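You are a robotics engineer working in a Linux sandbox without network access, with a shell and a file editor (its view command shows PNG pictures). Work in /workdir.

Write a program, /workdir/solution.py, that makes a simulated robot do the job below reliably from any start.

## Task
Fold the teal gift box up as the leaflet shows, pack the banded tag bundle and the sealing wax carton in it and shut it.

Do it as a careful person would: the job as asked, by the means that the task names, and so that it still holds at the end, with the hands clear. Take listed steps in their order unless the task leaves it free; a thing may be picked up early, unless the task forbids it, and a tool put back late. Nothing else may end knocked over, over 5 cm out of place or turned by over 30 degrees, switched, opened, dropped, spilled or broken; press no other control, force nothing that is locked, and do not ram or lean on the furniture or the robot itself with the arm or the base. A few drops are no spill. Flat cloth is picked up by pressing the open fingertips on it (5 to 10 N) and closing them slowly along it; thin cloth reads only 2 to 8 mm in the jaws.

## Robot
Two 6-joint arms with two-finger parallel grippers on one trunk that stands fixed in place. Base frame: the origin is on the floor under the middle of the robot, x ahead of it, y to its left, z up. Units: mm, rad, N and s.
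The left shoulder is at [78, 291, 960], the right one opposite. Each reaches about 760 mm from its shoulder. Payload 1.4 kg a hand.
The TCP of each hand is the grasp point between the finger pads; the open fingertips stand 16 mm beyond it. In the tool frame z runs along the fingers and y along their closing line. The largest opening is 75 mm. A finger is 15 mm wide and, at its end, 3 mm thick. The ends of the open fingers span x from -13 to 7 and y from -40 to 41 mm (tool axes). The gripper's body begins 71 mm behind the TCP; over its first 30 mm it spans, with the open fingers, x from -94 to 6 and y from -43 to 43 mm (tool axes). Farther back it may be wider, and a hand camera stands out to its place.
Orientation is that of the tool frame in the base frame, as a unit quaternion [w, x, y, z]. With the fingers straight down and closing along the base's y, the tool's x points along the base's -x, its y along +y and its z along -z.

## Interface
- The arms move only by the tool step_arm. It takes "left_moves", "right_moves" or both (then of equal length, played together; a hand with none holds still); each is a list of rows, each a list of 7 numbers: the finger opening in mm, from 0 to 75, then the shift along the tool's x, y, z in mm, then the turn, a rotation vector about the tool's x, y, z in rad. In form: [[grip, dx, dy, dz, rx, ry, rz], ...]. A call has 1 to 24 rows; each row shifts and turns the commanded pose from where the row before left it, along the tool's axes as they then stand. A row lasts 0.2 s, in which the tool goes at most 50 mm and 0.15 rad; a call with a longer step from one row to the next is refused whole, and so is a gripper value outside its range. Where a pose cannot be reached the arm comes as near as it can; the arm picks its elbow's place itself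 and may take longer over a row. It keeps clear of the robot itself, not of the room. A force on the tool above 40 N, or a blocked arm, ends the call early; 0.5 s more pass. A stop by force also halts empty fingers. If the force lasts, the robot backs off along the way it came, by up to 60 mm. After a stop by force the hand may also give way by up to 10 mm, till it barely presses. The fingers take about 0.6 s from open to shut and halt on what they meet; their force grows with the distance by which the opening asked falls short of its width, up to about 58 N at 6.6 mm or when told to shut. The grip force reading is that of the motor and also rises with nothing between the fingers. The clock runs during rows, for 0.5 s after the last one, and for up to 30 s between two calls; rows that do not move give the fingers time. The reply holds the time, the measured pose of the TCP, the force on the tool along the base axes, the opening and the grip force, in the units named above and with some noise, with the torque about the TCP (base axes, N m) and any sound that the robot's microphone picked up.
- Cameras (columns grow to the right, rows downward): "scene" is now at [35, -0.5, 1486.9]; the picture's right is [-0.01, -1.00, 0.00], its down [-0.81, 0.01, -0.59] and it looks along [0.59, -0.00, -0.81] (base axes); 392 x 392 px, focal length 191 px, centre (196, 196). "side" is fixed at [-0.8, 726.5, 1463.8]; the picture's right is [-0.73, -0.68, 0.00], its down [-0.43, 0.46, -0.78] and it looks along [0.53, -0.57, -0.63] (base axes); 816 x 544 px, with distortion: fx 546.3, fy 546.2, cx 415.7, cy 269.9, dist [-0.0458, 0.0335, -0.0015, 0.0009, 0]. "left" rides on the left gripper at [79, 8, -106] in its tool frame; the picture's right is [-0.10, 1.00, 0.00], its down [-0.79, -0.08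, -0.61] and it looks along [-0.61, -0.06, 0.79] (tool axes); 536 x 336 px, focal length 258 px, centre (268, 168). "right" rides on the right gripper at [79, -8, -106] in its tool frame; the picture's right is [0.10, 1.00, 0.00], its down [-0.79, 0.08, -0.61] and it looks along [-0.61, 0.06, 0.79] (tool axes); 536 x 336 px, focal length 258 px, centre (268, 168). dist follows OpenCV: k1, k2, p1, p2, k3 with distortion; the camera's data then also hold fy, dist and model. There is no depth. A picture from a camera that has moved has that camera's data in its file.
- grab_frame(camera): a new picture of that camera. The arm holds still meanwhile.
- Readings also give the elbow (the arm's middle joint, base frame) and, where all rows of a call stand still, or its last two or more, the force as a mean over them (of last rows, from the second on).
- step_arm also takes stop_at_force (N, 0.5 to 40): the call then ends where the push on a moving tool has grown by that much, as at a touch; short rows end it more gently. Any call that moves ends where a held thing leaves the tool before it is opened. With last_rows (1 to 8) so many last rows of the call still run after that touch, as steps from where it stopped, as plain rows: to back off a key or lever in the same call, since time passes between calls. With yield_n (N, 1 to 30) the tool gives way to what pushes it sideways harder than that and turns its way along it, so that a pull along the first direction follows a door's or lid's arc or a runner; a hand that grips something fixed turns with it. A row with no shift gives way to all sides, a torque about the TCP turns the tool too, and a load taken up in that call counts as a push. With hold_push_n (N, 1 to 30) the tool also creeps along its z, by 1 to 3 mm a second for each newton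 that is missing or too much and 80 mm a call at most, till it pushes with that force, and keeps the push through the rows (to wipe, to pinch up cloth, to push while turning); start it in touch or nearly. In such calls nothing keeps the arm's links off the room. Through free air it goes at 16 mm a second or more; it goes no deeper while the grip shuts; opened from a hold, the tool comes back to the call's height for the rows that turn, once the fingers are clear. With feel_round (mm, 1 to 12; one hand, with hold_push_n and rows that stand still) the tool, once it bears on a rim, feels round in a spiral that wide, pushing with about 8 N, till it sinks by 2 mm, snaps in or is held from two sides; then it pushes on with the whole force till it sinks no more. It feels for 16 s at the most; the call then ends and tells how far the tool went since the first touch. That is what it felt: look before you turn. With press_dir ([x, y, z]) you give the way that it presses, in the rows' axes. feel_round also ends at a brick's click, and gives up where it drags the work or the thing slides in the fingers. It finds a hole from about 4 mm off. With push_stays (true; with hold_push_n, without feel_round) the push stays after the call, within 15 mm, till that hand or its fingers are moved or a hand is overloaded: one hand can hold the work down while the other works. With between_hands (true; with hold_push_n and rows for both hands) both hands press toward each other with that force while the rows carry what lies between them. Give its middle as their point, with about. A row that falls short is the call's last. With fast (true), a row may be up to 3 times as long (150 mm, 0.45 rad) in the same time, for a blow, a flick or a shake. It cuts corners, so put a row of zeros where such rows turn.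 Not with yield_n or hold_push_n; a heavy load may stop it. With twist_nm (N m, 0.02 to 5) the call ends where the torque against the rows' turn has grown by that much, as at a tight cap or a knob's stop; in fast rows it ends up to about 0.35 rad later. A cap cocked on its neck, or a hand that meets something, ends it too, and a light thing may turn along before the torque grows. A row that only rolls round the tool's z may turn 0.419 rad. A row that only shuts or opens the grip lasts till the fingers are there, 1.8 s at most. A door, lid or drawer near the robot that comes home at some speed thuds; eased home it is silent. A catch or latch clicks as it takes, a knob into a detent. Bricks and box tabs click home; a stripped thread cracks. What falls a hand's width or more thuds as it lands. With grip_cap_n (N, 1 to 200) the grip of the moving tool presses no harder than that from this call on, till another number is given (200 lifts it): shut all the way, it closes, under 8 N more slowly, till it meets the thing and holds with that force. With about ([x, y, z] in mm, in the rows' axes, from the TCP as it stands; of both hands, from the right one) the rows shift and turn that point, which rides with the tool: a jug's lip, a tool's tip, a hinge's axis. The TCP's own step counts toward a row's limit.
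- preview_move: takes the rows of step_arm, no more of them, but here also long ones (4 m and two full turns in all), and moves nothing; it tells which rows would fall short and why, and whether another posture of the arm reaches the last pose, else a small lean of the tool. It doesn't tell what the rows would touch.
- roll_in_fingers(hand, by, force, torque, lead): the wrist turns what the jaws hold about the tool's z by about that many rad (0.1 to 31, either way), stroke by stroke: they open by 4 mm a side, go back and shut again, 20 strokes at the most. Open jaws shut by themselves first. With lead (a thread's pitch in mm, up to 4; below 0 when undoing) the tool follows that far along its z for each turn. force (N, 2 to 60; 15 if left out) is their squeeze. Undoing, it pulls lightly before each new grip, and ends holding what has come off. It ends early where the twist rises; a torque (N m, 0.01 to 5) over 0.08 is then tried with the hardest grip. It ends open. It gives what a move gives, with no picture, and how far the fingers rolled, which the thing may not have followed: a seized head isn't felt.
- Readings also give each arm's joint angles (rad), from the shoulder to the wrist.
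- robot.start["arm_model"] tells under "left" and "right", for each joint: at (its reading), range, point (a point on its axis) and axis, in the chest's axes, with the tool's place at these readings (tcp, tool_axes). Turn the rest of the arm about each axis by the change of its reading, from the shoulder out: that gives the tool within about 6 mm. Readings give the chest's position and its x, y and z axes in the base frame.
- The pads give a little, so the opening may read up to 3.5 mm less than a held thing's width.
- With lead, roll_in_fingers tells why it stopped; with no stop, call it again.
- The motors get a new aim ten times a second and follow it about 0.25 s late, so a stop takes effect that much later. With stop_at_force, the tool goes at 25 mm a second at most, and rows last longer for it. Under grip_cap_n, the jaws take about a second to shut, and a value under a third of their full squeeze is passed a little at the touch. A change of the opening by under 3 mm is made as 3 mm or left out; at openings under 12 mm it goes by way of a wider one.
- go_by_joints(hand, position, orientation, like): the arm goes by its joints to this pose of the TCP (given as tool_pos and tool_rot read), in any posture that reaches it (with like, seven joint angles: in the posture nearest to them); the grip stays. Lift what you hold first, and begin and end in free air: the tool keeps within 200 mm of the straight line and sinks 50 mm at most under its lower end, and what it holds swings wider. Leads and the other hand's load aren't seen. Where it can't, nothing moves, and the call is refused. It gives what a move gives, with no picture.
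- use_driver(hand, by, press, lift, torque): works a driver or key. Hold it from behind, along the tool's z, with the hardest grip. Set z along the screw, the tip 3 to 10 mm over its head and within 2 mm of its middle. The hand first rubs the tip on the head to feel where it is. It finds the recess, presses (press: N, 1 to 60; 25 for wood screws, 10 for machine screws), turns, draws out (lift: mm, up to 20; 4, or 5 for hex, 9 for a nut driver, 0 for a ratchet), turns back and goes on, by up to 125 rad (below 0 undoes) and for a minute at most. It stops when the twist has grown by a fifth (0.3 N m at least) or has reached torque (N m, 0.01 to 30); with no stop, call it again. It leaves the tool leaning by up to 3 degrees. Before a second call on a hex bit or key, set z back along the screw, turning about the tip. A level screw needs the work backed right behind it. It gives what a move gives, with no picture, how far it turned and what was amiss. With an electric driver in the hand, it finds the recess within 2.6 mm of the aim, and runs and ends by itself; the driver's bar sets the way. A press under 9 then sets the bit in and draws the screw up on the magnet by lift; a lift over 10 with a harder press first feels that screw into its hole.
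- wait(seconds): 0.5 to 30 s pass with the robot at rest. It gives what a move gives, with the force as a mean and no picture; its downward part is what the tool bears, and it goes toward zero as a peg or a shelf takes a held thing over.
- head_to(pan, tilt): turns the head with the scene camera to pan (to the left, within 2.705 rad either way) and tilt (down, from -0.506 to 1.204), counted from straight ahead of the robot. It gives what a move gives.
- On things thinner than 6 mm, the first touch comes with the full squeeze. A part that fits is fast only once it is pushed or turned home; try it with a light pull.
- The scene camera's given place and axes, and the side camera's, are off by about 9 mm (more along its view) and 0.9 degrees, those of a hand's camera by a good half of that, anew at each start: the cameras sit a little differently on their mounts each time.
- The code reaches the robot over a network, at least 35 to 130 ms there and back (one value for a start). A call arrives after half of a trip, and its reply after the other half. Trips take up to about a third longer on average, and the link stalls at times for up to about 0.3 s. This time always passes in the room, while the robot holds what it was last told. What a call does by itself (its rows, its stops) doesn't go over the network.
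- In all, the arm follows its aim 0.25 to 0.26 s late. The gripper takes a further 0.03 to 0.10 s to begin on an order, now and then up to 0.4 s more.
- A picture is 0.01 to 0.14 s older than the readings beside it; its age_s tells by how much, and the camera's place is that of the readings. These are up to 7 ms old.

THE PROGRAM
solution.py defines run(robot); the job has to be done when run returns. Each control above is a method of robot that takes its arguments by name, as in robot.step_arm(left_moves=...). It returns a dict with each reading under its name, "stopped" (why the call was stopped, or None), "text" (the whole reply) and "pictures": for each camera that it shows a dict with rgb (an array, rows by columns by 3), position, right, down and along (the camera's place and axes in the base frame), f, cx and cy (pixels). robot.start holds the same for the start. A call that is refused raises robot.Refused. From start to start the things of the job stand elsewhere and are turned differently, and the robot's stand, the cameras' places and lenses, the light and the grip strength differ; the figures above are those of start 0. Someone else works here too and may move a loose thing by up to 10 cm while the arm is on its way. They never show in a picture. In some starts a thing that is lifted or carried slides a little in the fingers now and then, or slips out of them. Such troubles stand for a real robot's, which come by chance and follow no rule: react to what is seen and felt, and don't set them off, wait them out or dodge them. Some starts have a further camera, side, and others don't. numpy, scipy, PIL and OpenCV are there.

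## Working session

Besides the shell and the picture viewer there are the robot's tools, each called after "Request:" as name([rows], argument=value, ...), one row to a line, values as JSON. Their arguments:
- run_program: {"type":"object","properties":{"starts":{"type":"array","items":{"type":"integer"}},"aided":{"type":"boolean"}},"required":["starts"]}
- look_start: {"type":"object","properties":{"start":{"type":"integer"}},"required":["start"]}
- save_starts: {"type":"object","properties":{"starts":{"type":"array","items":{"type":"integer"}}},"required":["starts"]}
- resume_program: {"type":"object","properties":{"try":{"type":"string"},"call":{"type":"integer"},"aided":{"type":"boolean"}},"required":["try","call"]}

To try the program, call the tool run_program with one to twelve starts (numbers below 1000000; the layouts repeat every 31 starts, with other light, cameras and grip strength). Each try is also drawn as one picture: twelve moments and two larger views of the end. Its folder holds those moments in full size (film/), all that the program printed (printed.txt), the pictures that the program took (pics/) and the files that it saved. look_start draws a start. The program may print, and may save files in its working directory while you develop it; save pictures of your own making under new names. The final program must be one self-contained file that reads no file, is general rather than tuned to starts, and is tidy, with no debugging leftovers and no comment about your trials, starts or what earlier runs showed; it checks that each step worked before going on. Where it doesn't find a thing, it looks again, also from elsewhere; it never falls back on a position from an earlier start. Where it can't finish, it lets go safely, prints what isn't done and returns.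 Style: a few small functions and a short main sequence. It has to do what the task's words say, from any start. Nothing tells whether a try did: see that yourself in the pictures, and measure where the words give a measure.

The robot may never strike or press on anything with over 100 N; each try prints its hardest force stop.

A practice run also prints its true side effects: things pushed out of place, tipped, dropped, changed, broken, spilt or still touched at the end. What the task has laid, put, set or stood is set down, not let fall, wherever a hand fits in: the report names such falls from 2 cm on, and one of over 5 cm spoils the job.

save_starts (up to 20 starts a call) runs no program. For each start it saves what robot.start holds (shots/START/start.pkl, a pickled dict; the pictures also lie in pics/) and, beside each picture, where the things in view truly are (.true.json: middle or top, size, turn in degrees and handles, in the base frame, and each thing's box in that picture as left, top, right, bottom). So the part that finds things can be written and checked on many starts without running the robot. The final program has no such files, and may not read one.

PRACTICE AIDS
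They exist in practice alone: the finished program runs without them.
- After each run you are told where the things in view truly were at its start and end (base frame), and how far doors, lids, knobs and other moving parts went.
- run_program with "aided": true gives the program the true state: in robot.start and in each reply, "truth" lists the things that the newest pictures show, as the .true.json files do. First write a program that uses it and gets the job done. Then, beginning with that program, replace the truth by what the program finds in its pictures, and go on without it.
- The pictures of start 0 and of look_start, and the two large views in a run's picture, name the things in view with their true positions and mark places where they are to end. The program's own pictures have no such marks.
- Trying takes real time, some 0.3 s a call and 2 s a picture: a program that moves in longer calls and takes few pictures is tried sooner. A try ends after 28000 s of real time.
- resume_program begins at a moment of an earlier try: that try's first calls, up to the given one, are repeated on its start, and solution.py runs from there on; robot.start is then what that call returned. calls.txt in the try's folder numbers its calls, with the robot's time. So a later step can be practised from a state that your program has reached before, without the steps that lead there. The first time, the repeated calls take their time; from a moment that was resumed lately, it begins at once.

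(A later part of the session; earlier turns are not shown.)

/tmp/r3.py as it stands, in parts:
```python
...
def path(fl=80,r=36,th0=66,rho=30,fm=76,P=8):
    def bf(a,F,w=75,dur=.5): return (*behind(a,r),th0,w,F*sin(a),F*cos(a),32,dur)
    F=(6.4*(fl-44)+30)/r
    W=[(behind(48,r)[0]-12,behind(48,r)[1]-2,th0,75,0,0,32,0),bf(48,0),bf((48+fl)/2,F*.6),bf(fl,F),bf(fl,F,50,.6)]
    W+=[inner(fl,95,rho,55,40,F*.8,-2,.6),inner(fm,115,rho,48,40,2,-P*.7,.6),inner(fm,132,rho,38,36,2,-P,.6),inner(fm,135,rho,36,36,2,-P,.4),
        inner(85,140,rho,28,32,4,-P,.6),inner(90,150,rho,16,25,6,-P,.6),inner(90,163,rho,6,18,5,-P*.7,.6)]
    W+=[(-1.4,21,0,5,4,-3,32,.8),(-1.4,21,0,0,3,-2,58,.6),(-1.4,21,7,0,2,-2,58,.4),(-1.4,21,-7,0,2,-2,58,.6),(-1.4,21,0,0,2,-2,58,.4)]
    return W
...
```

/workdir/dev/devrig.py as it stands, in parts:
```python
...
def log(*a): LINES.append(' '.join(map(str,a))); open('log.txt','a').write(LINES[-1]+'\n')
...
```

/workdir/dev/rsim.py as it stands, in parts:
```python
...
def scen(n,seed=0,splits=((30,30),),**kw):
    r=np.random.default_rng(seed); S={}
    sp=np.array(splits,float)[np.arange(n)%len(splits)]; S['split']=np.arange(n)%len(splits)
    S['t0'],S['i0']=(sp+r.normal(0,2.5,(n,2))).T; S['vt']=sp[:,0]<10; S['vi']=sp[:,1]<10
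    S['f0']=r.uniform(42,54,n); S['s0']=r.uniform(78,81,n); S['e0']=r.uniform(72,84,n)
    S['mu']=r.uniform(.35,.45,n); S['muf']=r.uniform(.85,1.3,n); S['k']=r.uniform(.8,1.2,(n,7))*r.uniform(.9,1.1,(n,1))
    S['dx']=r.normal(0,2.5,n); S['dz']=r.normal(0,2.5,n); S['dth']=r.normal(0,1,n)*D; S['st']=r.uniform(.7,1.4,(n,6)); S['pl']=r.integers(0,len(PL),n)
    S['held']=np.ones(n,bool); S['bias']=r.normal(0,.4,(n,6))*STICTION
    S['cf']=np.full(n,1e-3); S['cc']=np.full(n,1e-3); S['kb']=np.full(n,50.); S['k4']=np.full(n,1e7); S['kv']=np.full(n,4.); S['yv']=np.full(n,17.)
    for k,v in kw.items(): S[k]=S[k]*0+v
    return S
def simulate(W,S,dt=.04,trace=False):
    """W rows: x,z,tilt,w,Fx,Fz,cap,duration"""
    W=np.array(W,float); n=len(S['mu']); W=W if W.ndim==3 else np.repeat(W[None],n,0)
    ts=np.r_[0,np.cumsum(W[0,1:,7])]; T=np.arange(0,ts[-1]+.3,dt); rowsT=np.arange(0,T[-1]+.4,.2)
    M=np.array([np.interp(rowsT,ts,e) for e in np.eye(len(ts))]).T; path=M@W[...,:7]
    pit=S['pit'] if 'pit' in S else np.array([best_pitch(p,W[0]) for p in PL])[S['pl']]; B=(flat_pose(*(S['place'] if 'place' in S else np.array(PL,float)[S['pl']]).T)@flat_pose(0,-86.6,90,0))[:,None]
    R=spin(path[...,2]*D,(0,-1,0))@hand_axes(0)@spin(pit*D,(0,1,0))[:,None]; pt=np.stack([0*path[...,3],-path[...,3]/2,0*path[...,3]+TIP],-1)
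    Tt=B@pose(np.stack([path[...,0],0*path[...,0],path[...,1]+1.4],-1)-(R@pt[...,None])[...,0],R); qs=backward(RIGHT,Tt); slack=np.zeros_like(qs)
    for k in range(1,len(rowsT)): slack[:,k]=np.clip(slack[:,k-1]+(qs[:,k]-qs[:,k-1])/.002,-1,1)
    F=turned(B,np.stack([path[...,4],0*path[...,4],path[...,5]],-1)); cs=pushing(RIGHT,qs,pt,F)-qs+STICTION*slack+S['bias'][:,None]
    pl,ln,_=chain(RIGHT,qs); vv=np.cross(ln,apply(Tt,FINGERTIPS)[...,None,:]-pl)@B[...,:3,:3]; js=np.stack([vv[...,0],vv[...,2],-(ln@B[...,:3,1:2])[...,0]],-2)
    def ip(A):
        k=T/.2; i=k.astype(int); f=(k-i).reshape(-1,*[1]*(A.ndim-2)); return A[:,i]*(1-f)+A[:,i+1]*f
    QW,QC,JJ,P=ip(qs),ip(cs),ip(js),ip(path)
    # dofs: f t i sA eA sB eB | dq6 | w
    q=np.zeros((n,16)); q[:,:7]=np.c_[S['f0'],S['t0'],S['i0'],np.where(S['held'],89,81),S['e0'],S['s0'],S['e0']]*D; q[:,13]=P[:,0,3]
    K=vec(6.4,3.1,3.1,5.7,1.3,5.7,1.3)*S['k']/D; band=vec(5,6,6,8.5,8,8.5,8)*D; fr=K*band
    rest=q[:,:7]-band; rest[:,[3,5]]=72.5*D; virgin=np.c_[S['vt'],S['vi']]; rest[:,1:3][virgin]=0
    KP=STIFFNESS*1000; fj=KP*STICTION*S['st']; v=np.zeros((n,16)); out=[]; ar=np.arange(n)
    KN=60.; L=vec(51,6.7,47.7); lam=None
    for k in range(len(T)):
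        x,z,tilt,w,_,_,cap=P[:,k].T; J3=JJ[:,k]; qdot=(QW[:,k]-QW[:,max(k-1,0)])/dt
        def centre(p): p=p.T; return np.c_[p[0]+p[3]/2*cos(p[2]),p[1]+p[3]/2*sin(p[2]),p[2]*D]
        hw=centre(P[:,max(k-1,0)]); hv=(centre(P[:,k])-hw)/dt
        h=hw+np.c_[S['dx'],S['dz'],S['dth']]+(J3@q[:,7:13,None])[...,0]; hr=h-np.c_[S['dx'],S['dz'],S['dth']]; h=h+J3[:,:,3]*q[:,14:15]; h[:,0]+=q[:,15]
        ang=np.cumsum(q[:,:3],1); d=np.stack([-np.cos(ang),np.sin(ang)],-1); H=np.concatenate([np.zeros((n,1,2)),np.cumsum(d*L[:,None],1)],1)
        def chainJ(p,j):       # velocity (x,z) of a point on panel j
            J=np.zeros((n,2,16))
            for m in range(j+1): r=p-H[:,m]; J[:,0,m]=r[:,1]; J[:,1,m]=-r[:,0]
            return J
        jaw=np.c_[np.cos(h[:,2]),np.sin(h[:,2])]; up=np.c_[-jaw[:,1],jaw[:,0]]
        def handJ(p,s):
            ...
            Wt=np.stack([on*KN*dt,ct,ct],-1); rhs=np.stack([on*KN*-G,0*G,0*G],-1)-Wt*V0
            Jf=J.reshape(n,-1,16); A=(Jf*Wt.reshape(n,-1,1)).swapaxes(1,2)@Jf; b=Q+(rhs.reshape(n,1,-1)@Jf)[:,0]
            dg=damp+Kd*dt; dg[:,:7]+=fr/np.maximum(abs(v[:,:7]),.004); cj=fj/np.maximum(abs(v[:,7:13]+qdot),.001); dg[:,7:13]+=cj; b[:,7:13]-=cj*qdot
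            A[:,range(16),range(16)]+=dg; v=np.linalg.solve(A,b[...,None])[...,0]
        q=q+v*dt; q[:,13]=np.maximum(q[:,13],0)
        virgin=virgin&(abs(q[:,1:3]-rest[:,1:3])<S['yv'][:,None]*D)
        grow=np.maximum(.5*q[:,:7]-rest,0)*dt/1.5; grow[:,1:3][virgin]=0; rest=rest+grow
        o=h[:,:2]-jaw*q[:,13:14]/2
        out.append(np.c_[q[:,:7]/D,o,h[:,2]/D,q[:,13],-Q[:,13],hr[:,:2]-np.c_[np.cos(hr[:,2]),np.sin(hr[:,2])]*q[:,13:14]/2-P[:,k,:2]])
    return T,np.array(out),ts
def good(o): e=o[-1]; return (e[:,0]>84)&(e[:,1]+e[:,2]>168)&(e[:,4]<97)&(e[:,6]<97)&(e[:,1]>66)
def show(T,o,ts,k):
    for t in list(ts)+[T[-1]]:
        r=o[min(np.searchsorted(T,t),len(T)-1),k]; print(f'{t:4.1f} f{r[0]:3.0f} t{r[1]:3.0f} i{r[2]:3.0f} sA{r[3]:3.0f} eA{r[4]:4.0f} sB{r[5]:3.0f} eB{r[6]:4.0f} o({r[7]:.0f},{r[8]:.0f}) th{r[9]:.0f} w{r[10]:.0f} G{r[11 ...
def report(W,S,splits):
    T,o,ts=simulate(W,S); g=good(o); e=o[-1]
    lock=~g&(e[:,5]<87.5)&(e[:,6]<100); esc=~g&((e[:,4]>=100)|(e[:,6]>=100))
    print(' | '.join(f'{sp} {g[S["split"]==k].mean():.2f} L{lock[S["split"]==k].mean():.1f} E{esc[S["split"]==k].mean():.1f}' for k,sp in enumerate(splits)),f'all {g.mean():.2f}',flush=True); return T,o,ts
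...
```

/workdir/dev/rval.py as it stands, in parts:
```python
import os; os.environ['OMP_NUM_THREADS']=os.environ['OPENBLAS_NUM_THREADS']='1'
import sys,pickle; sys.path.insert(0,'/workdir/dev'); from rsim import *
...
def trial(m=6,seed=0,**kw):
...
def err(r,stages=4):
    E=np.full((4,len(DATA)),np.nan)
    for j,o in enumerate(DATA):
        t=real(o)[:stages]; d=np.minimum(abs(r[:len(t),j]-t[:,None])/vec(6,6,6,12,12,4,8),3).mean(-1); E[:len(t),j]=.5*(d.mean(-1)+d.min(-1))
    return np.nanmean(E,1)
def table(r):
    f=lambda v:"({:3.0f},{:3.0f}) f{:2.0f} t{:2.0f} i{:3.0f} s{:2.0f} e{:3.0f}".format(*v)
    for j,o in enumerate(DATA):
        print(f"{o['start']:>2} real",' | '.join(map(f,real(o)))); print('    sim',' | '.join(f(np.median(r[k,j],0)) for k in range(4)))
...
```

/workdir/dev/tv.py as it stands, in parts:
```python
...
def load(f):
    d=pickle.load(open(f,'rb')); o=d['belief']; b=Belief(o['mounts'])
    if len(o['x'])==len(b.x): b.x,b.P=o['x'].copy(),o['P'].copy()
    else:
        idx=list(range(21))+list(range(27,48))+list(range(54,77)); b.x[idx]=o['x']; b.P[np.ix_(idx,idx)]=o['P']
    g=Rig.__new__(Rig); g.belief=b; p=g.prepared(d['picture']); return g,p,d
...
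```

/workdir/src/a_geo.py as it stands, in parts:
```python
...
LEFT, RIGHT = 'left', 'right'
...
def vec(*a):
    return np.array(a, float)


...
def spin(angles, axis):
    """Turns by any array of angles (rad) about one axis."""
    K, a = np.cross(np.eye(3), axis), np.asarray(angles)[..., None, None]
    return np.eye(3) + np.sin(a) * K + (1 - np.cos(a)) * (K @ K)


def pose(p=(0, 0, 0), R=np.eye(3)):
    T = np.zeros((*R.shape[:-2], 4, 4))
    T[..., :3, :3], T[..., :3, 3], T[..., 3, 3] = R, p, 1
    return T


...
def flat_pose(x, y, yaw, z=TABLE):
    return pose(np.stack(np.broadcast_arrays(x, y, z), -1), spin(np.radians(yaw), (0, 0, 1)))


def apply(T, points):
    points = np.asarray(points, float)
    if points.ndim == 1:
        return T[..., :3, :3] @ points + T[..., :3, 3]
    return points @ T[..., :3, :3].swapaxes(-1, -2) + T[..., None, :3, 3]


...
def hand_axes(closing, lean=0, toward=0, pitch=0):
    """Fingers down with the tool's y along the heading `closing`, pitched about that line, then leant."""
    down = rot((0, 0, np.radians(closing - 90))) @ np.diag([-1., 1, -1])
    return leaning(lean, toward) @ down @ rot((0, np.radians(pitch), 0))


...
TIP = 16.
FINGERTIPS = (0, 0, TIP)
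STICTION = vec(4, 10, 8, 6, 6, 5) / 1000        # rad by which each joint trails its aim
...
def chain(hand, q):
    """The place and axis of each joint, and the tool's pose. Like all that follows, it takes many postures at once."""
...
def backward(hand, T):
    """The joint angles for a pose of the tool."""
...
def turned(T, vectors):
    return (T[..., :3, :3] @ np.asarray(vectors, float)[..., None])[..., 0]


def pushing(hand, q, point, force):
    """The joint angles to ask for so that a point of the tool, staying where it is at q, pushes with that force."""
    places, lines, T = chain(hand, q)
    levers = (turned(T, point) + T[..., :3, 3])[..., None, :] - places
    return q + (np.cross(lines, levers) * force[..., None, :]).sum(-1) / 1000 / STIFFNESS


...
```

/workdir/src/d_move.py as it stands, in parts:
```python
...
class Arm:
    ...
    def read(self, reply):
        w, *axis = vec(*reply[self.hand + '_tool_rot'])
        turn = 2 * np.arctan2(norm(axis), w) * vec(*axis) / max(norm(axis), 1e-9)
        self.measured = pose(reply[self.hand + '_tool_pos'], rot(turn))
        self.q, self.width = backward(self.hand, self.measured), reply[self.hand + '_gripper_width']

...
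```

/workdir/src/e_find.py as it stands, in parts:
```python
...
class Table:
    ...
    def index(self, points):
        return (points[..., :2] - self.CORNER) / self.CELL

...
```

```bash
cd /workdir; cat > dev/rfit.py <<'E'
import sys,time; sys.path.insert(0,'/workdir/dev'); from rval import *
import rval,rsim
names=dict(cf=(1.5,1.3),cc=(.4,1.3),muf=(.95,.3),mu=(.5,.22),kb=(1.5,.6),k4=(1e5,.4),kf=(.38,.2),kr=(2.1,.2),ks=(1,.12),ke=(1,.3),stx=(1.1,.25),kv=(3,.25),yv=(16,.2))
old=rval.scen
def scen2(n,seed,**p):
    p=dict(p); kf,kr,ks,ke,stx=(p.pop(k) for k in('kf','kr','ks','ke','stx')); ox,oz=p.pop('ox'),p.pop('oz'); S=old(n,seed,**p)
    S['k']=(1+(S['k']-1)*.5)*vec(kf,kr,kr,ks,ke,ks,ke); S['st']*=stx; S['dx']+=ox/.6; S['dz']+=oz/.6; return S
rval.scen=scen2
mu=np.r_[np.log([v[0] for v in names.values()]),-1,2]; sg=np.r_[[v[1] for v in names.values()],2,2]
def par(x): return dict(zip(names,np.exp(x[:-2])),ox=x[-2],oz=x[-1])
if __name__=='__main__':
    r=np.random.default_rng(int(sys.argv[1])); t=time.time(); out=[]
    while time.time()-t<float(sys.argv[2]):
        x=mu+sg*r.normal(size=len(mu)); out.append((x,np.nan_to_num(err(trial(3,r.integers(1e6),**par(x))),nan=3)))
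    pickle.dump(out,open(f'/tmp/rfit{sys.argv[1]}.pkl','wb'))
E
(python3 dev/rfit.py 1 200 &  python3 dev/rfit.py 2 200; wait); python3 - <<'E'
import sys; sys.path.insert(0,'/workdir/dev'); from rfit import *
O=pickle.load(open('/tmp/rfit1.pkl','rb'))+pickle.load(open('/tmp/rfit2.pkl','rb')); X=np.array([o[0] for o in O]); E=np.array([o[1] for o in O]); e=E@(.3,.35,.25,.1); print(len(O),np.sort(e)[[0,5,20,50,100]])
b=np.argsort(e)[:25]
for i,k in enumerate([*names,'ox','oz']):
    f=np.exp if i<len(names) else (lambda x:x); print(k,np.round(f(np.percentile(X[b,i],[15,50,85])),2),'shift/sg',round((X[b,i].mean()-mu[i])/sg[i],2),'sd',round(X[b,i].std()/sg[i],2))
q=trial(9,**par(X[b].mean(0))); table(q); print(err(q))
E
```

```text
231 [0.745339   0.7994037  0.83061772 0.90544361 0.95791866]
cf [1.08 2.78 8.26] shift/sg 0.49 sd 0.7
cc [0.12 0.22 0.47] shift/sg -0.4 sd 0.56
muf [0.8  0.97 1.3 ] shift/sg 0.01 sd 0.87
mu [0.39 0.44 0.5 ] shift/sg -0.47 sd 0.71
kb [0.66 1.39 2.41] shift/sg -0.17 sd 0.92
k4 [ 66315.22 100118.16 130668.52] shift/sg -0.11 sd 0.76
kf [0.3  0.35 0.4 ] shift/sg -0.44 sd 0.74
kr [1.89 2.24 2.63] shift/sg 0.35 sd 0.99
ks [0.85 0.98 1.23] shift/sg -0.01 sd 1.34
ke [0.89 0.97 1.25] shift/sg 0.08 sd 0.84
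stx [0.89 1.14 1.52] shift/sg 0.15 sd 1.09
kv [2.26 3.13 3.42] shift/sg -0.16 sd 0.94
yv [13.41 16.62 19.14] shift/sg -0.04 sd 0.94
ox [-3.72 -0.97 -0.08] shift/sg -0.3 sd 0.85
oz [0.35 2.2  3.74] shift/sg 0.07 sd 0.69
 2 real (  8, 13) f74 t51 i 30 s75 e 88 | ( 24, 17) f85 t53 i 37 s79 e110 | ( 16, 30) f91 t66 i 37 s92 e120 | ( 12, 35) f88 t64 i 33 s87 e 89
    sim ( 11, 20) f75 t51 i 24 s73 e 84 | ( 33, 35) f90 t54 i 29 s78 e114 | ( 29, 32) f91 t58 i 30 s84 e115 | ( 11, 31) f82 t62 i 35 s83 e105
 2 real ( 13, 22) f86 t50 i 30 s79 e 98 | ( 29, 35) f91 t87 i 24 s89 e 93 | ( 25, 23) f87 t86 i 42 s89 e 89 | ( 29,  9) f87 t87 i 53 s89 e 89
    sim (  5,  9) f78 t54 i 30 s78 e 90 | ( 19, 12) f89 t55 i 36 s83 e110 | (  4,  7) f89 t94 i 83 s90 e 89 | (  5, 15) f91 t91 i 90 s90 e 90
 2 real ( 15, 26) f76 t52 i 30 s78 e 86 | ( 40, 37) f90 t63 i 31 s86 e110 | ( 31,  6) f88 t91 i 53 s90 e 90 | ( 29,  7) f88 t91 i 54 s90 e 90
    sim (  6,  9) f77 t53 i 30 s77 e 91 | ( 20, 14) f90 t55 i 35 s82 e111 | (  5, 10) f89 t92 i 83 s90 e 89 | (  5, 14) f91 t82 i 88 s89 e 90
 2 real ( 16, 25) f76 t52 i 30 s78 e 87 | ( 39, 36) f90 t64 i 31 s86 e110 | ( 31,  7) f88 t89 i 54 s90 e 90 | ( 29,  7) f88 t89 i 55 s90 e 90
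    sim (  4,  5) f75 t53 i 31 s77 e 88 | ( 20, 13) f90 t55 i 35 s82 e113 | (  5, 13) f89 t93 i 68 s90 e 89 | (  6, 25) f91 t74 i 43 s88 e 90
23 real ( 14, 17) f84 t 6 i 78 s74 e 93 | ( 24, 15) f90 t 8 i 82 s77 e106 | ( 13, 34) f91 t11 i 84 s79 e 92 | ( 12, 33) f90 t10 i 86 s79 e 91
    sim (  8,  7) f80 t 1 i 79 s74 e 86 | ( 21, 16) f91 t 4 i 86 s77 e103 | (  7, 37) f91 t 4 i 80 s80 e 91 | (  9, 37) f90 t 3 i 79 s80 e 89
23 real ( 16, 17) f88 t 6 i 83 s77 e 92 | ( 23, 17) f84 t 8 i 93 s81 e 88
    sim ( 11, 11) f86 t 1 i 86 s76 e 88 | ( 21, 11) f91 t 4 i 95 s80 e 97 | (  4, 12) f90 t35 i125 s86 e 89 | (  4, 21) f91 t47 i128 s88 e 90
23 real ( 14, 14) f88 t 6 i 83 s78 e 92 | ( 19, 16) f85 t 7 i 95 s80 e 88
    sim ( 11, 11) f86 t 1 i 86 s77 e 88 | ( 20, 12) f91 t 5 i 95 s80 e 97 | (  4, 17) f90 t33 i125 s86 e 89 | (  6, 27) f90 t25 i102 s85 e 90
23 real ( 14, 17) f86 t 6 i 84 s78 e 90 | ( 21, 16) f85 t 7 i 95 s81 e 88
    sim ( 11, 10) f86 t 1 i 87 s77 e 88 | ( 20, 10) f91 t 6 i 97 s81 e 96 | (  3, 10) f90 t37 i124 s86 e 89 | (  3, 17) f91 t49 i128 s88 e 90
 5 real ( 13, 14) f88 t 9 i 79 s78 e 89 | ( 20, 13) f90 t 9 i 90 s82 e106 | ( 10, 32) f91 t 3 i100 s84 e106 | (  8, 29) f91 t11 i140 s90 e 90
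    sim ( 10, 16) f85 t 1 i 78 s77 e 88 | ( 20, 14) f90 t 5 i 89 s79 e100 | (  9, 35) f91 t 7 i 92 s84 e 91 | ( 10, 36) f90 t 4 i 79 s82 e 90
 9 real (  7, 10) f72 t46 i 38 s74 e 86 | ( 22, 17) f83 t44 i 48 s77 e110 | ( 14, 30) f91 t57 i 35 s84 e125 | ( 13, 31) f89 t72 i 35 s87 e 93
    sim ( 14, 26) f71 t48 i 34 s72 e 85 | ( 37, 38) f86 t50 i 38 s77 e111 | ( 36, 34) f91 t51 i 41 s83 e122 | ( 27, 33) f86 t53 i 43 s83 e113
 9 real (  9, 14) f86 t45 i 40 s79 e 98 | ( 12, -0) f83 t67 i 63 s89 e 89 | (  4, -7) f89 t71 i 99 s89 e 90 | (  6, -5) f90 t76 i104 s89 e 90
    sim (  6,  7) f78 t48 i 41 s78 e 91 | ( 21, 13) f90 t49 i 44 s82 e110 | (  3,  5) f88 t87 i 79 s89 e 89 | (  5, 12) f91 t83 i 97 s89 e 90
[0.55264385 0.86145473 0.8474137  0.90612397]
```

```bash
cd /workdir; grep -h '   !' runs/051_start*/log.txt | sed 's/!\([0-9]*\)//; s/[0-9]\+/N/g' | cut -c1-110 | sort | uniq -c | sort -rn; grep -B3 -A1 '!35[56]\|!38[12]' runs/051_start23/log.txt | cut -c1-200; python3 - <<'E'
import pickle
L={x[0]:x for x in pickle.load(open('/workdir/runs/051_start23/log.pkl','rb'))}
print({k:v for k,v in L[355][3].items() if k.startswith(('left hand','right hand','stopped'))})
E
for s in 0 6 14; do echo "### $s"; tail -22 runs/051_start$s/log.txt | cut -c1-170; done
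```

```text
      5     stopped: stopped in row N (left hand): the force on the tool passed its limit at N N (th
      5     stopped: stopped in row N (left hand): the force on the tool passed its limit at N N (t
      3     stopped: stopped in row N (right hand): the held thing left the tool; the commanded pose
      2     stopped: stopped in row N (right hand): the held thing left the tool; the commanded pose 
      2     stopped: stopped in row N (left hand): the held thing left the tool; the commanded pose 
      1     stopped: stopped in row N (right hand): the arm was blocked; the commanded pose is now t
      1     stopped: stopped in row N (left hand): the held thing left the tool; the commanded pose i
      1     heard: click, click
351 700s   l hold e[-3 5 -7] g2/34   
352 700s look r 44/58 d[-1 -2 1]  W inner:51/87 top:42/7 ffe:76/86 far:80/89 | 
354 704s   r above+near+push e[-2 16 17] g54/0  h[-1 -3 0] nfe=92 inner=83 front=88 near=77 ffe=90
   !355 stopped: stopped in row 12 (right hand): the held thing left the tool; the commanded pose
356 707s   r bear e[-3 23 17] g36/0  h[2 -2 3] nfe=88 inner=93 front=84 near=81
--
377 745s   l hold e[-4 4 -9] g2/34   
378 745s look r 49/60 d[-3 0 1]  W inner:51/87 top:42/7 ffe:76/86 far:81/89 | 
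380 749s   r above+near+push e[-3 14 14] g54/0  h[-1 -1 -0] nfe=92 inner=83 front=88 near=78 ffe=90
   !381 stopped: stopped in row 12 (right hand): the held thing left the tool; the commanded pose
382 752s   r bear e[-6 19 16] g34/0  h[3 -1 3] nfe=88 inner=95 front=85 near=80
{'stopped': 'stopped in row 12 (right hand): the held thing left the tool; the commanded pose is now the measured one', 'stopped in row 12 (right hand)': 'the held thing left the tool; the commanded pose is now the measured one'}
### 0
349 678s look r 40/64 d[4 0 0]  W front:29/9 top:53/38 inner:58/14 far:84/90 | 
351 683s   r above+near+push e[-1 21 28] g54/0  h[-1 -1 0] front=5 top=45 inner=16
353 687s   r bear e[-22 8 -17] g35/0  h[-0 -1 0] front=0 top=38 inner=13
355 690s   r roll e[-17 6 -17] g10/34  h[-4 -2 0] nfe=89 near=78 front=9 box[414 157 10]
357 693s   r pinch e[-33 8 -9] g2/58  h[-13 -1 1] nfe=93 back=3 box[402 159 8]
360 700s look r 50/83 d[5 -14 -0] E[8 12 0] W nfe:78/73 front:61/9 top:57/37 inner:61/13 ffe:79/73 far:88/82 | nfe=73 back=-0 far=82
360 700s MARK roll_over 
  > pinch_move l si-1 al0 pi0 fl1 ti0 s0.13 c0.00 pair0.00
361 711s SHIFT [410 172 8] -> [440 172 8] 
365 716s look l 54/114 BAD d[0 0 0] E[8 12 0] W nfe:78/73 front:61/9 top:57/37 inner:61/13 ffe:79/73 far:88/82 | 
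366 716s look l 64/129 BAD d[0 0 0] E[8 12 0] W nfe:78/73 front:61/9 top:57/37 inner:61/13 ffe:79/73 far:88/82 | 
369 725s look s 190/278 d[-5 0 -1]   | 
372 732s look l 52/114 BAD d[0 0 0]  W nfe:78/73 front:60/9 top:55/37 inner:61/13 | 
373 732s look l 46/137 BAD d[0 0 0]  W nfe:78/73 front:60/9 top:55/37 inner:61/13 | 
376 740s look s 190/269 d[-1 -0 -0]   | 
379 747s look l 51/115 BAD d[0 0 0]  W nfe:78/73 front:59/9 top:55/37 inner:61/13 | 
380 747s look l 40/109 BAD d[0 0 0]  W nfe:78/73 front:59/9 top:55/37 inner:61/13 | 
383 756s look s 192/257 d[-0 -0 -0]   | 
386 760s look l 54/115 BAD d[0 0 0]  W nfe:78/73 front:58/9 top:54/37 inner:61/13 | 
387 760s look l 54/115 BAD d[0 0 0]  W nfe:78/73 front:58/9 top:54/37 inner:61/13 | 
390 770s look s 192/287 d[-0 -0 -0]   | 
390 770s TROUBLE the hands do not get to the box 
### 6
308 619s look r 81/108 d[0 5 -0] E[-15 -21 1] W near:76/89 front:32/8 far:78/82 fbe:83/87 nfe:78/71 top:46/50 inner:57/24 | 
310 623s   r above+near+push e[4 15 27] g54/0  h[-0 -3 0] front=11 top=75 inner=33
312 626s   r bear e[4 32 19] g34/0  h[-0 -3 0] front=-0 top=82 inner=43
314 630s   r roll e[-6 4 -11] g0/1  h[0 -3 0] front=8 top=45 inner=21
316 632s   r pinch e[-0 9 -5] g0/1  h[-0 -2 -0] 
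319 639s look r 82/118 d[2 15 -1] E[-19 -35 -0] W front:55/10 far:71/82 fbe:82/87 top:49/37 inner:55/18 | near=81 front=10 top=37 inner=18
319 639s MARK roll_over 
  > pinch_move l si-1 al0 pi0 fl1 ti0 s0.14 c0.00 pair0.00
320 651s SHIFT [374 126 -6] -> [404 166 -6] 
323 654s look l 24/99 BAD d[0 0 0] E[-19 -35 -0] W front:55/10 far:71/82 fbe:82/87 top:49/37 inner:55/18 | 
324 654s look l 36/97 BAD d[0 0 0] E[-19 -35 -0] W front:55/10 far:71/82 fbe:82/87 top:49/37 inner:55/18 | 
327 662s look s 195/303 d[7 -5 -0] E[-12 2 -1]  | 
330 669s look l 40/101 BAD d[0 0 0] E[-12 2 -1] W front:54/10 far:75/82 top:49/37 inner:55/18 | 
331 669s look l 40/101 BAD d[0 0 0] E[-12 2 -1] W front:54/10 far:75/82 top:49/37 inner:55/18 | 
334 680s look s 195/297 d[2 -0 0] E[-10 2 -0]  | 
337 687s look l 40/105 BAD d[0 0 0] E[-10 2 -0] W front:54/10 far:78/82 top:49/37 inner:55/18 | 
338 687s look l 39/104 BAD d[0 0 0] E[-10 2 -0] W front:54/10 far:78/82 top:49/37 inner:55/18 | 
341 697s look s 188/288 d[1 0 0] E[-10 2 -0]  | 
344 705s look l 41/104 BAD d[0 0 0] E[-10 2 -0] W front:53/10 top:48/37 inner:55/18 | 
345 705s look l 41/102 BAD d[0 0 0] E[-10 2 -0] W front:53/10 top:48/37 inner:55/18 | 
348 716s look s 188/288 d[1 0 0] E[-9 2 -0]  | 
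348 716s TROUBLE the hands do not get to the box 
### 14
    make_room(rig, [move], wishes, .02 if cycle else .05)
    ~~~~~~~~~^^^^^^^^^^^^^^^^^^^^^^^^^^^^^^^^^^^^^^^^^^^^
  File "solution.py", line 1224, in make_room
    for move in wishes():
                ~~~~~~^^
  File "solution.py", line 1931, in <lambda>
    fold(rig, second, lambda: front_moves(rig))
                              ~~~~~~~~~~~^^^^^
  File "solution.py", line 1921, in front_moves
    return [roll_move(rig), fold_move(rig, 'top')]
            ~~~~~~~~~^^^^^
  File "solution.py", line 1475, in roll_move
    return Move(rig, RIGHT, build, ('base', *FRONT), folds, pinch_move(rig, LEFT, 20, ((0, 20, 40), 0), (0,)),
                                                            ~~~~~~~~~~^^^^^^^^^^^^^^^^^^^^^^^^^^^^^^^^^^^^^^^
  File "solution.py", line 1185, in pinch_move
    return Move(rig, hand, build, tuple(SIDES.values()), side=(sides or standing(rig), 0), along=alongs, pitch=PITCHES, flip=FLIPS,
                tilt=(tilts or (0,), .004))
  File "solution.py", line 1009, in __init__
    clear = (balls[:, :, :BULK, 2] - balls[:, :, :BULK, 3]).min((1, 2))
             ~~~~~^^^^^^^^^^^^^^^^
IndexError: too many indices for array: array is 1-dimensional, but 4 were indexed
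```

```bash
cd /workdir; python3 - <<'E'
s=open('dev/rsim.py').read()
a=s.index("    M=np.array([np.interp"); b=s.index("    # dofs")
new='''    M=np.array([np.interp(rowsT,ts,e) for e in np.eye(len(ts))]).T; W=W.copy(); W0=W.copy()
    pit=S['pit']; B=(flat_pose(*S['place'].T)@flat_pose(0,-86.6,90,0))[:,None]
    def ip(A):
        k=T/.2; i=k.astype(int); f=(k-i).reshape(-1,*[1]*(A.ndim-2)); return A[:,i]*(1-f)+A[:,i+1]*f
    def commands():
        path=M@W[...,:7]
        R=spin(path[...,2]*D,(0,-1,0))@hand_axes(0)@spin(pit*D,(0,1,0))[:,None]; pt=np.stack([0*path[...,3],-path[...,3]/2,0*path[...,3]+TIP],-1)
        Tt=B@pose(np.stack([path[...,0],0*path[...,0],path[...,1]+1.4],-1)-(R@pt[...,None])[...,0],R); qs=backward(RIGHT,Tt); slack=np.zeros_like(qs)
        for k in range(1,len(rowsT)): slack[:,k]=np.clip(slack[:,k-1]+(qs[:,k]-qs[:,k-1])/.002,-1,1)
        F=turned(B,np.stack([path[...,4],0*path[...,4],path[...,5]],-1))*S['gain'][:,None,None]; cs=pushing(RIGHT,qs,pt,F)-qs+STICTION*slack+S['bias'][:,None]
        pl,ln,_=chain(RIGHT,qs); vv=np.cross(ln,apply(Tt,FINGERTIPS)[...,None,:]-pl)@B[...,:3,:3]; js=np.stack([vv[...,0],vv[...,2],-(ln@B[...,:3,1:2])[...,0]],-2)
        return ip(qs),ip(cs),ip(js),ip(path)
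    QW,QC,JJ,P=commands(); P0=P.copy(); fb={int(round(t/dt)):j for j,t in enumerate(ts) if W.shape[2]>8 and W[:,j,8:].any()}
'''
s=s[:a]+new+s[b:]
s=s.replace("    for k in range(len(T)):\n","    for k in range(len(T)):\n        if k in fb:\n            j=fb[k]; W[:,j+1:,:2]-=(W[:,j,8:10]*np.clip(out[-1][:,12:14],-15,15))[:,None]; QW,QC,JJ,P=commands()\n")
s=s.replace("-P[:,k,:2]])","-P0[:,k,:2]])")
s=s.replace("    S['cf']=np.full","    S['gain']=np.ones(n); S['cf']=np.full")
open('dev/rsim.py','w').write(s)
E
cat > dev/res.py <<'E'
import os; os.environ['OMP_NUM_THREADS']=os.environ['OPENBLAS_NUM_THREADS']='1'
import sys,time,pickle; sys.path.insert(0,'/workdir/dev'); from rsim import *
np.set_printoptions(precision=1,suppress=True,linewidth=170)
sp=((22,76),(76,20),(50,42),(57,32),(37,60),(80,6),(7,85))
PP=np.array([(395,92,-13,0),(383,118,5,-10),(393,160,4,-20),(500,118,15,-30),(422,205,5,-40),(415,148,-2,-20),(455,123,33,-30),(398,150,-7,-20),(360,120,10,0),(440,90,0,-10)],float)
def wide(n,seed,**kw):
    S=scen(n,seed,sp); r=np.random.default_rng(seed+1); ln=lambda m,s:m*np.exp(s*r.normal(size=n))
    S['f0']=r.uniform(43,52,n); S['e0']=r.uniform(75,84,n); S['s0']=r.uniform(79,81,n); S['place']=PP[(k:=r.integers(0,len(PP),n)),:3]; S['pit']=PP[k,3]
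    S['mu']=ln(.45,.14); S['muf']=ln(.97,.2); S['cf']=ln(2,1); S['cc']=ln(.2,.8); S['kb']=ln(1.4,.5); S['k4']=ln(1e5,.3); S['kv']=ln(3,.2); S['yv']=ln(16.5,.15)
    S['k']=np.stack([ln(m,.13) for m in(.36,2.15,2.15,1,1,1,1)],1)*ln(1,.08)[:,None]; S['st']*=1.1; S['dx']=r.normal(-.5,3,n); S['dz']=r.normal(1.5,3,n); S['gain']=ln(1.05,.12)
    for k,v in kw.items(): S[k]=S[k]*0+v
    return S
def reward(o,W):
    e=o[-1]; tot=e[:,1]+e[:,2]; c=lambda x:np.clip(x,0,1); ears=(np.maximum(e[:,4],e[:,6])<97)
    return good(o)+.3*c((e[:,1]-45)/30)*(tot>150)+.4*c((tot-110)/65)*ears+.2*ears+.2*c((e[:,5]-80)/8)*ears-.02*np.maximum(abs(W[:,:,4])-7,0).sum(1)-.02*np.maximum(-W[:,:,5]-10,0).sum(1)-.02*np.maximum(o[:,:,8].max(0)-42,0)
def expand(L,pauses):
    """L (...,K,8): x z tilt w in down gx gz"""
    x,z,t,w,i,d,gx,gz=np.moveaxis(L,(-1,-2),(0,1)); o=0*x[0]; R=[(x[0]-20,z[0]+2,t[0],o+75,o,o,o+32,o,o,o)]; K=len(x)
    for k in range(K):
        R.append((x[k],z[k],t[k],w[k],i[k],-d[k],o+(32 if k<K-3 else 58),o+.6,o,o))
        if k in pauses: R.append((*R[-1][:7],o+.6,gx[k],gz[k]))
    return np.moveaxis(np.array(R),(0,1),(-2,-1))
if __name__=='__main__':
    name=sys.argv[1]; L,pauses,top=pickle.load(open(f'/tmp/es_{name}.pkl','rb')); L=np.array(L,float); r=np.random.default_rng(int(time.time())); K=len(L); t0=time.time()
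    sig=np.zeros((K,8)); sig[:,:6]=(2,2,3,2.5,1,1); sig[-4:,3]=0; sig[-4:,0]=0; sig[-3:,2]=1.5; sig[0,3:6]=0; sig[list(pauses),6:]=.15*(L[list(pauses),6:].any())
    sm=np.exp(-.5*((np.arange(K)[:,None]-np.arange(K))/.8)**2); sm/=norm(sm,axis=1)[:,None]; m=0; g=0
    while time.time()-t0<float(sys.argv[2]):
        n=140; S=wide(n,r.integers(1e9)); S={k:np.concatenate([v,v]) for k,v in S.items()}; E=sm@r.normal(size=(n,K,8)); Ls=L+np.concatenate([E,-E])*sig
        Ls[...,3]=np.clip(Ls[...,3],0,75); Ls[...,2]=np.minimum(Ls[...,2],top+3); Ws=expand(Ls,pauses)
        T,o,ts=simulate(Ws,S,.06); R=np.nan_to_num(reward(o,Ws)); gr=((R[:n]-R[n:])[:,None,None]*E).mean(0)/2; m=.6*m+gr
        L=L+1.3*m*sig; L[:,3]=np.clip(L[:,3],0,75); L[:,2]=np.minimum(L[:,2],top); g+=1
        if g%8==1: print(g,round(R.mean(),2),round(good(o).mean(),2),end='; ',flush=True)
        pickle.dump((L,pauses,top),open(f'/tmp/es_{name}.pkl','wb'))
    print(); print(L); report(expand(L,pauses),wide(350,1),sp)
E
cat > /tmp/r5.py <<'E'
import sys; sys.path.insert(0,'/workdir/dev'); from res import *
base=[(-22,23,66,75,0,0),(-15,28,66,75,1.3,-.6),(-11,30,66,68,2,-.3),(-12,30,66,50,2.5,1),(-12,26,58,44,3,4),(-15,22,50,42,3,7),(-15,20,40,37,4,9),(-14,19,32,32,3.5,9),
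    (-8,19,18,28,3,8),(-4,21,8,23,3,8),(-1.5,21,5,18,3,6.5),(-1.4,19,12,0,2,5),(-1.4,20,14,0,1.5,2.5),(-1.4,21,4,0,1,2),(-1.4,21,-8,0,1,2)]
def mk(g,top=66):
    L=np.zeros((len(base),8)); L[:,:6]=base; L[:,6:]=g; L[:,2]=np.minimum(L[:,2],top); return L
for nm,g,ps,top in(('a',0,(7,11),66),('b',.4,(2,4,6,8,11),66),('c',.4,(2,4,6,8,11),54)):
    L=mk(g,top); t=time.time(); T,o,ts=report(expand(L,ps),wide(140,1),sp); print(time.time()-t); pickle.dump((L,ps,top),open(f'/tmp/es_{nm}.pkl','wb'))
    if nm=='a': show(T,o,ts,2)
E
python3 /tmp/r5.py
```

```text
(22, 76) 0.15 L0.6 E0.0 | (76, 20) 0.10 L0.7 E0.1 | (50, 42) 0.25 L0.7 E0.1 | (57, 32) 0.25 L0.7 E0.0 | (37, 60) 0.45 L0.6 E0.0 | (80, 6) 0.00 L0.7 E0.1 | (7, 85) 0.00 L0.7 E0.0 all 0.17
4.170264005661011
 0.0 f 47 t 52 i 43 sA 88 eA  84 sB 80 eB  83 o(-43,26) th66 w75 G-0
 0.6 f 47 t 52 i 43 sA 88 eA  85 sB 79 eB  83 o(-24,22) th66 w75 G-0
 1.2 f 60 t 52 i 43 sA 88 eA  86 sB 79 eB  83 o(-17,26) th65 w75 G1
 1.8 f 67 t 52 i 43 sA 88 eA  87 sB 79 eB  83 o(-13,28) th65 w68 G6
 2.4 f 67 t 52 i 43 sA 88 eA  87 sB 79 eB  83 o(-12,27) th65 w51 G15
 3.0 f 67 t 55 i 43 sA 88 eA  87 sB 79 eB  86 o(-11,24) th58 w45 G9
 3.6 f 74 t 55 i 43 sA 88 eA  88 sB 79 eB  98 o(-8,26) th52 w43 G6
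 4.2 f 85 t 54 i 43 sA 88 eA  89 sB 82 eB 113 o(-4,29) th43 w38 G12
 4.8 f 91 t 54 i 43 sA 89 eA  90 sB 86 eB 123 o(-0,33) th36 w33 G14
 5.4 f 91 t 55 i 43 sA 89 eA  90 sB 87 eB 123 o(-1,34) th36 w33 G6
 6.0 f 91 t 56 i 43 sA 89 eA  91 sB 88 eB 124 o(0,40) th22 w29 G15
 6.6 f 91 t 57 i 43 sA 89 eA  91 sB 89 eB 124 o(0,47) th11 w24 G16
 7.2 f 91 t 58 i 43 sA 89 eA  91 sB 90 eB 123 o(0,50) th7 w19 G16
 7.8 f 91 t 59 i 43 sA 89 eA  90 sB 85 eB  96 o(5,55) th14 w2 G24
 8.4 f 91 t 59 i 43 sA 89 eA  90 sB 85 eB  96 o(6,55) th15 w0 G4
 9.0 f 91 t 59 i 43 sA 89 eA  90 sB 85 eB  96 o(6,55) th17 w0 G3
 9.6 f 91 t 59 i 42 sA 89 eA  90 sB 85 eB  96 o(6,55) th7 w0 G3
10.2 f 91 t 59 i 42 sA 89 eA  90 sB 85 eB  96 o(6,56) th-5 w0 G2
10.5 f 90 t 59 i 42 sA 89 eA  90 sB 85 eB  96 o(6,56) th-6 w0 G2
(22, 76) 0.20 L0.5 E0.0 | (76, 20) 0.10 L0.8 E0.1 | (50, 42) 0.25 L0.7 E0.1 | (57, 32) 0.35 L0.6 E0.0 | (37, 60) 0.45 L0.5 E0.0 | (80, 6) 0.00 L0.8 E0.1 | (7, 85) 0.00 L0.6 E0.0 all 0.19
5.483894348144531
(22, 76) 0.15 L0.5 E0.0 | (76, 20) 0.10 L0.8 E0.1 | (50, 42) 0.35 L0.6 E0.1 | (57, 32) 0.45 L0.6 E0.0 | (37, 60) 0.60 L0.3 E0.0 | (80, 6) 0.00 L0.8 E0.1 | (7, 85) 0.00 L0.6 E0.0 all 0.24
5.619601488113403
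```

```bash
cd /workdir; (python3 dev/res.py a 400 > /tmp/a.txt & python3 dev/res.py c 400 > /tmp/c.txt; wait); cat /tmp/a.txt /tmp/c.txt
```

```text
1 0.33 0.11; 9 0.63 0.24; 17 0.88 0.35; 25 0.96 0.35; 33 1.0 0.4; 41 1.01 0.39; 49 1.02 0.39; 57 0.99 0.37; 65 1.14 0.45; 73 1.23 0.5; 
[[-19.1  22.5  62.3  75.    0.    0.    0.    0. ]
 [-10.8  31.2  62.4  73.8   3.4  -0.7   0.    0. ]
 [ -3.9  33.2  62.5  67.    6.1  -1.7   0.    0. ]
 [ -1.   30.8  60.8  54.4   7.6  -0.9   0.    0. ]
 [ -3.6  27.8  48.4  55.9   6.    2.5   0.    0. ]
 [-11.8  25.2  43.   54.9   4.1   6.3   0.    0. ]
 [-14.4  20.4  35.6  45.7   4.8   8.1   0.    0. ]
 [-14.2  16.1  22.9  39.7   4.    8.6   0.    0. ]
 [ -8.1  15.    4.4  35.8   3.8   8.8   0.    0. ]
 [ -3.7  17.8  -3.5  28.4   4.4   8.8   0.    0. ]
 [ -0.6  18.6   0.6  24.3   4.2   7.8   0.    0. ]
 [ -1.4  15.4  13.3   0.    2.6   7.4   0.    0. ]
 [ -1.4  15.6  13.7   0.    1.3   4.5   0.    0. ]
 [ -1.4  18.4   3.2   0.    0.7   2.3   0.    0. ]
 [ -1.4  20.3  -7.9   0.    0.2   2.2   0.    0. ]]
(22, 76) 0.28 L0.1 E0.0 | (76, 20) 0.56 L0.3 E0.0 | (50, 42) 0.94 L0.0 E0.0 | (57, 32) 0.90 L0.1 E0.0 | (37, 60) 0.92 L0.1 E0.0 | (80, 6) 0.22 L0.6 E0.0 | (7, 85) 0.00 L0.3 E0.0 all 0.55
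1 0.48 0.16; 9 0.68 0.23; 17 0.85 0.32; 25 1.09 0.41; 33 1.12 0.42; 41 1.06 0.39; 49 1.13 0.41; 57 1.2 0.45; 
[[-20.3  20.4  49.   75.    0.    0.    0.4   0.4]
 [-10.2  24.5  48.3  73.6   1.1  -1.5   0.4   0.4]
 [ -4.1  25.3  41.5  71.3   2.6  -2.2   0.5   0.5]
 [ -0.9  25.7  37.5  52.5   4.7  -0.7   0.4   0.4]
 [ -0.8  22.1  42.6  45.5   4.7   2.9   0.6   0.6]
 [ -7.6  20.1  46.7  43.7   2.5   6.5   0.4   0.4]
 [-11.4  18.9  39.4  39.9   3.2   8.2   0.3   0.6]
 [-11.8  17.1  26.8  35.3   3.6   7.9   0.4   0.4]
 [ -6.2  17.6   8.6  33.5   4.1   6.9   0.3   0.5]
 [ -1.2  21.1  -1.1  29.    5.7   7.    0.4   0.4]
 [  3.3  20.3  -1.5  23.7   5.4   5.4   0.4   0.4]
 [ -1.4  16.8  11.2   0.    3.7   4.3   0.4   0.4]
 [ -1.4  19.6  14.7   0.    2.6   2.9   0.4   0.4]
 [ -1.4  22.5   4.9   0.    2.2   3.4   0.4   0.4]
 [ -1.4  19.1  -6.9   0.    1.2   3.6   0.4   0.4]]
(22, 76) 0.28 L0.2 E0.0 | (76, 20) 0.64 L0.2 E0.0 | (50, 42) 0.88 L0.1 E0.0 | (57, 32) 0.80 L0.2 E0.0 | (37, 60) 0.76 L0.1 E0.0 | (80, 6) 0.08 L0.6 E0.2 | (7, 85) 0.02 L0.4 E0.0 all 0.49
```

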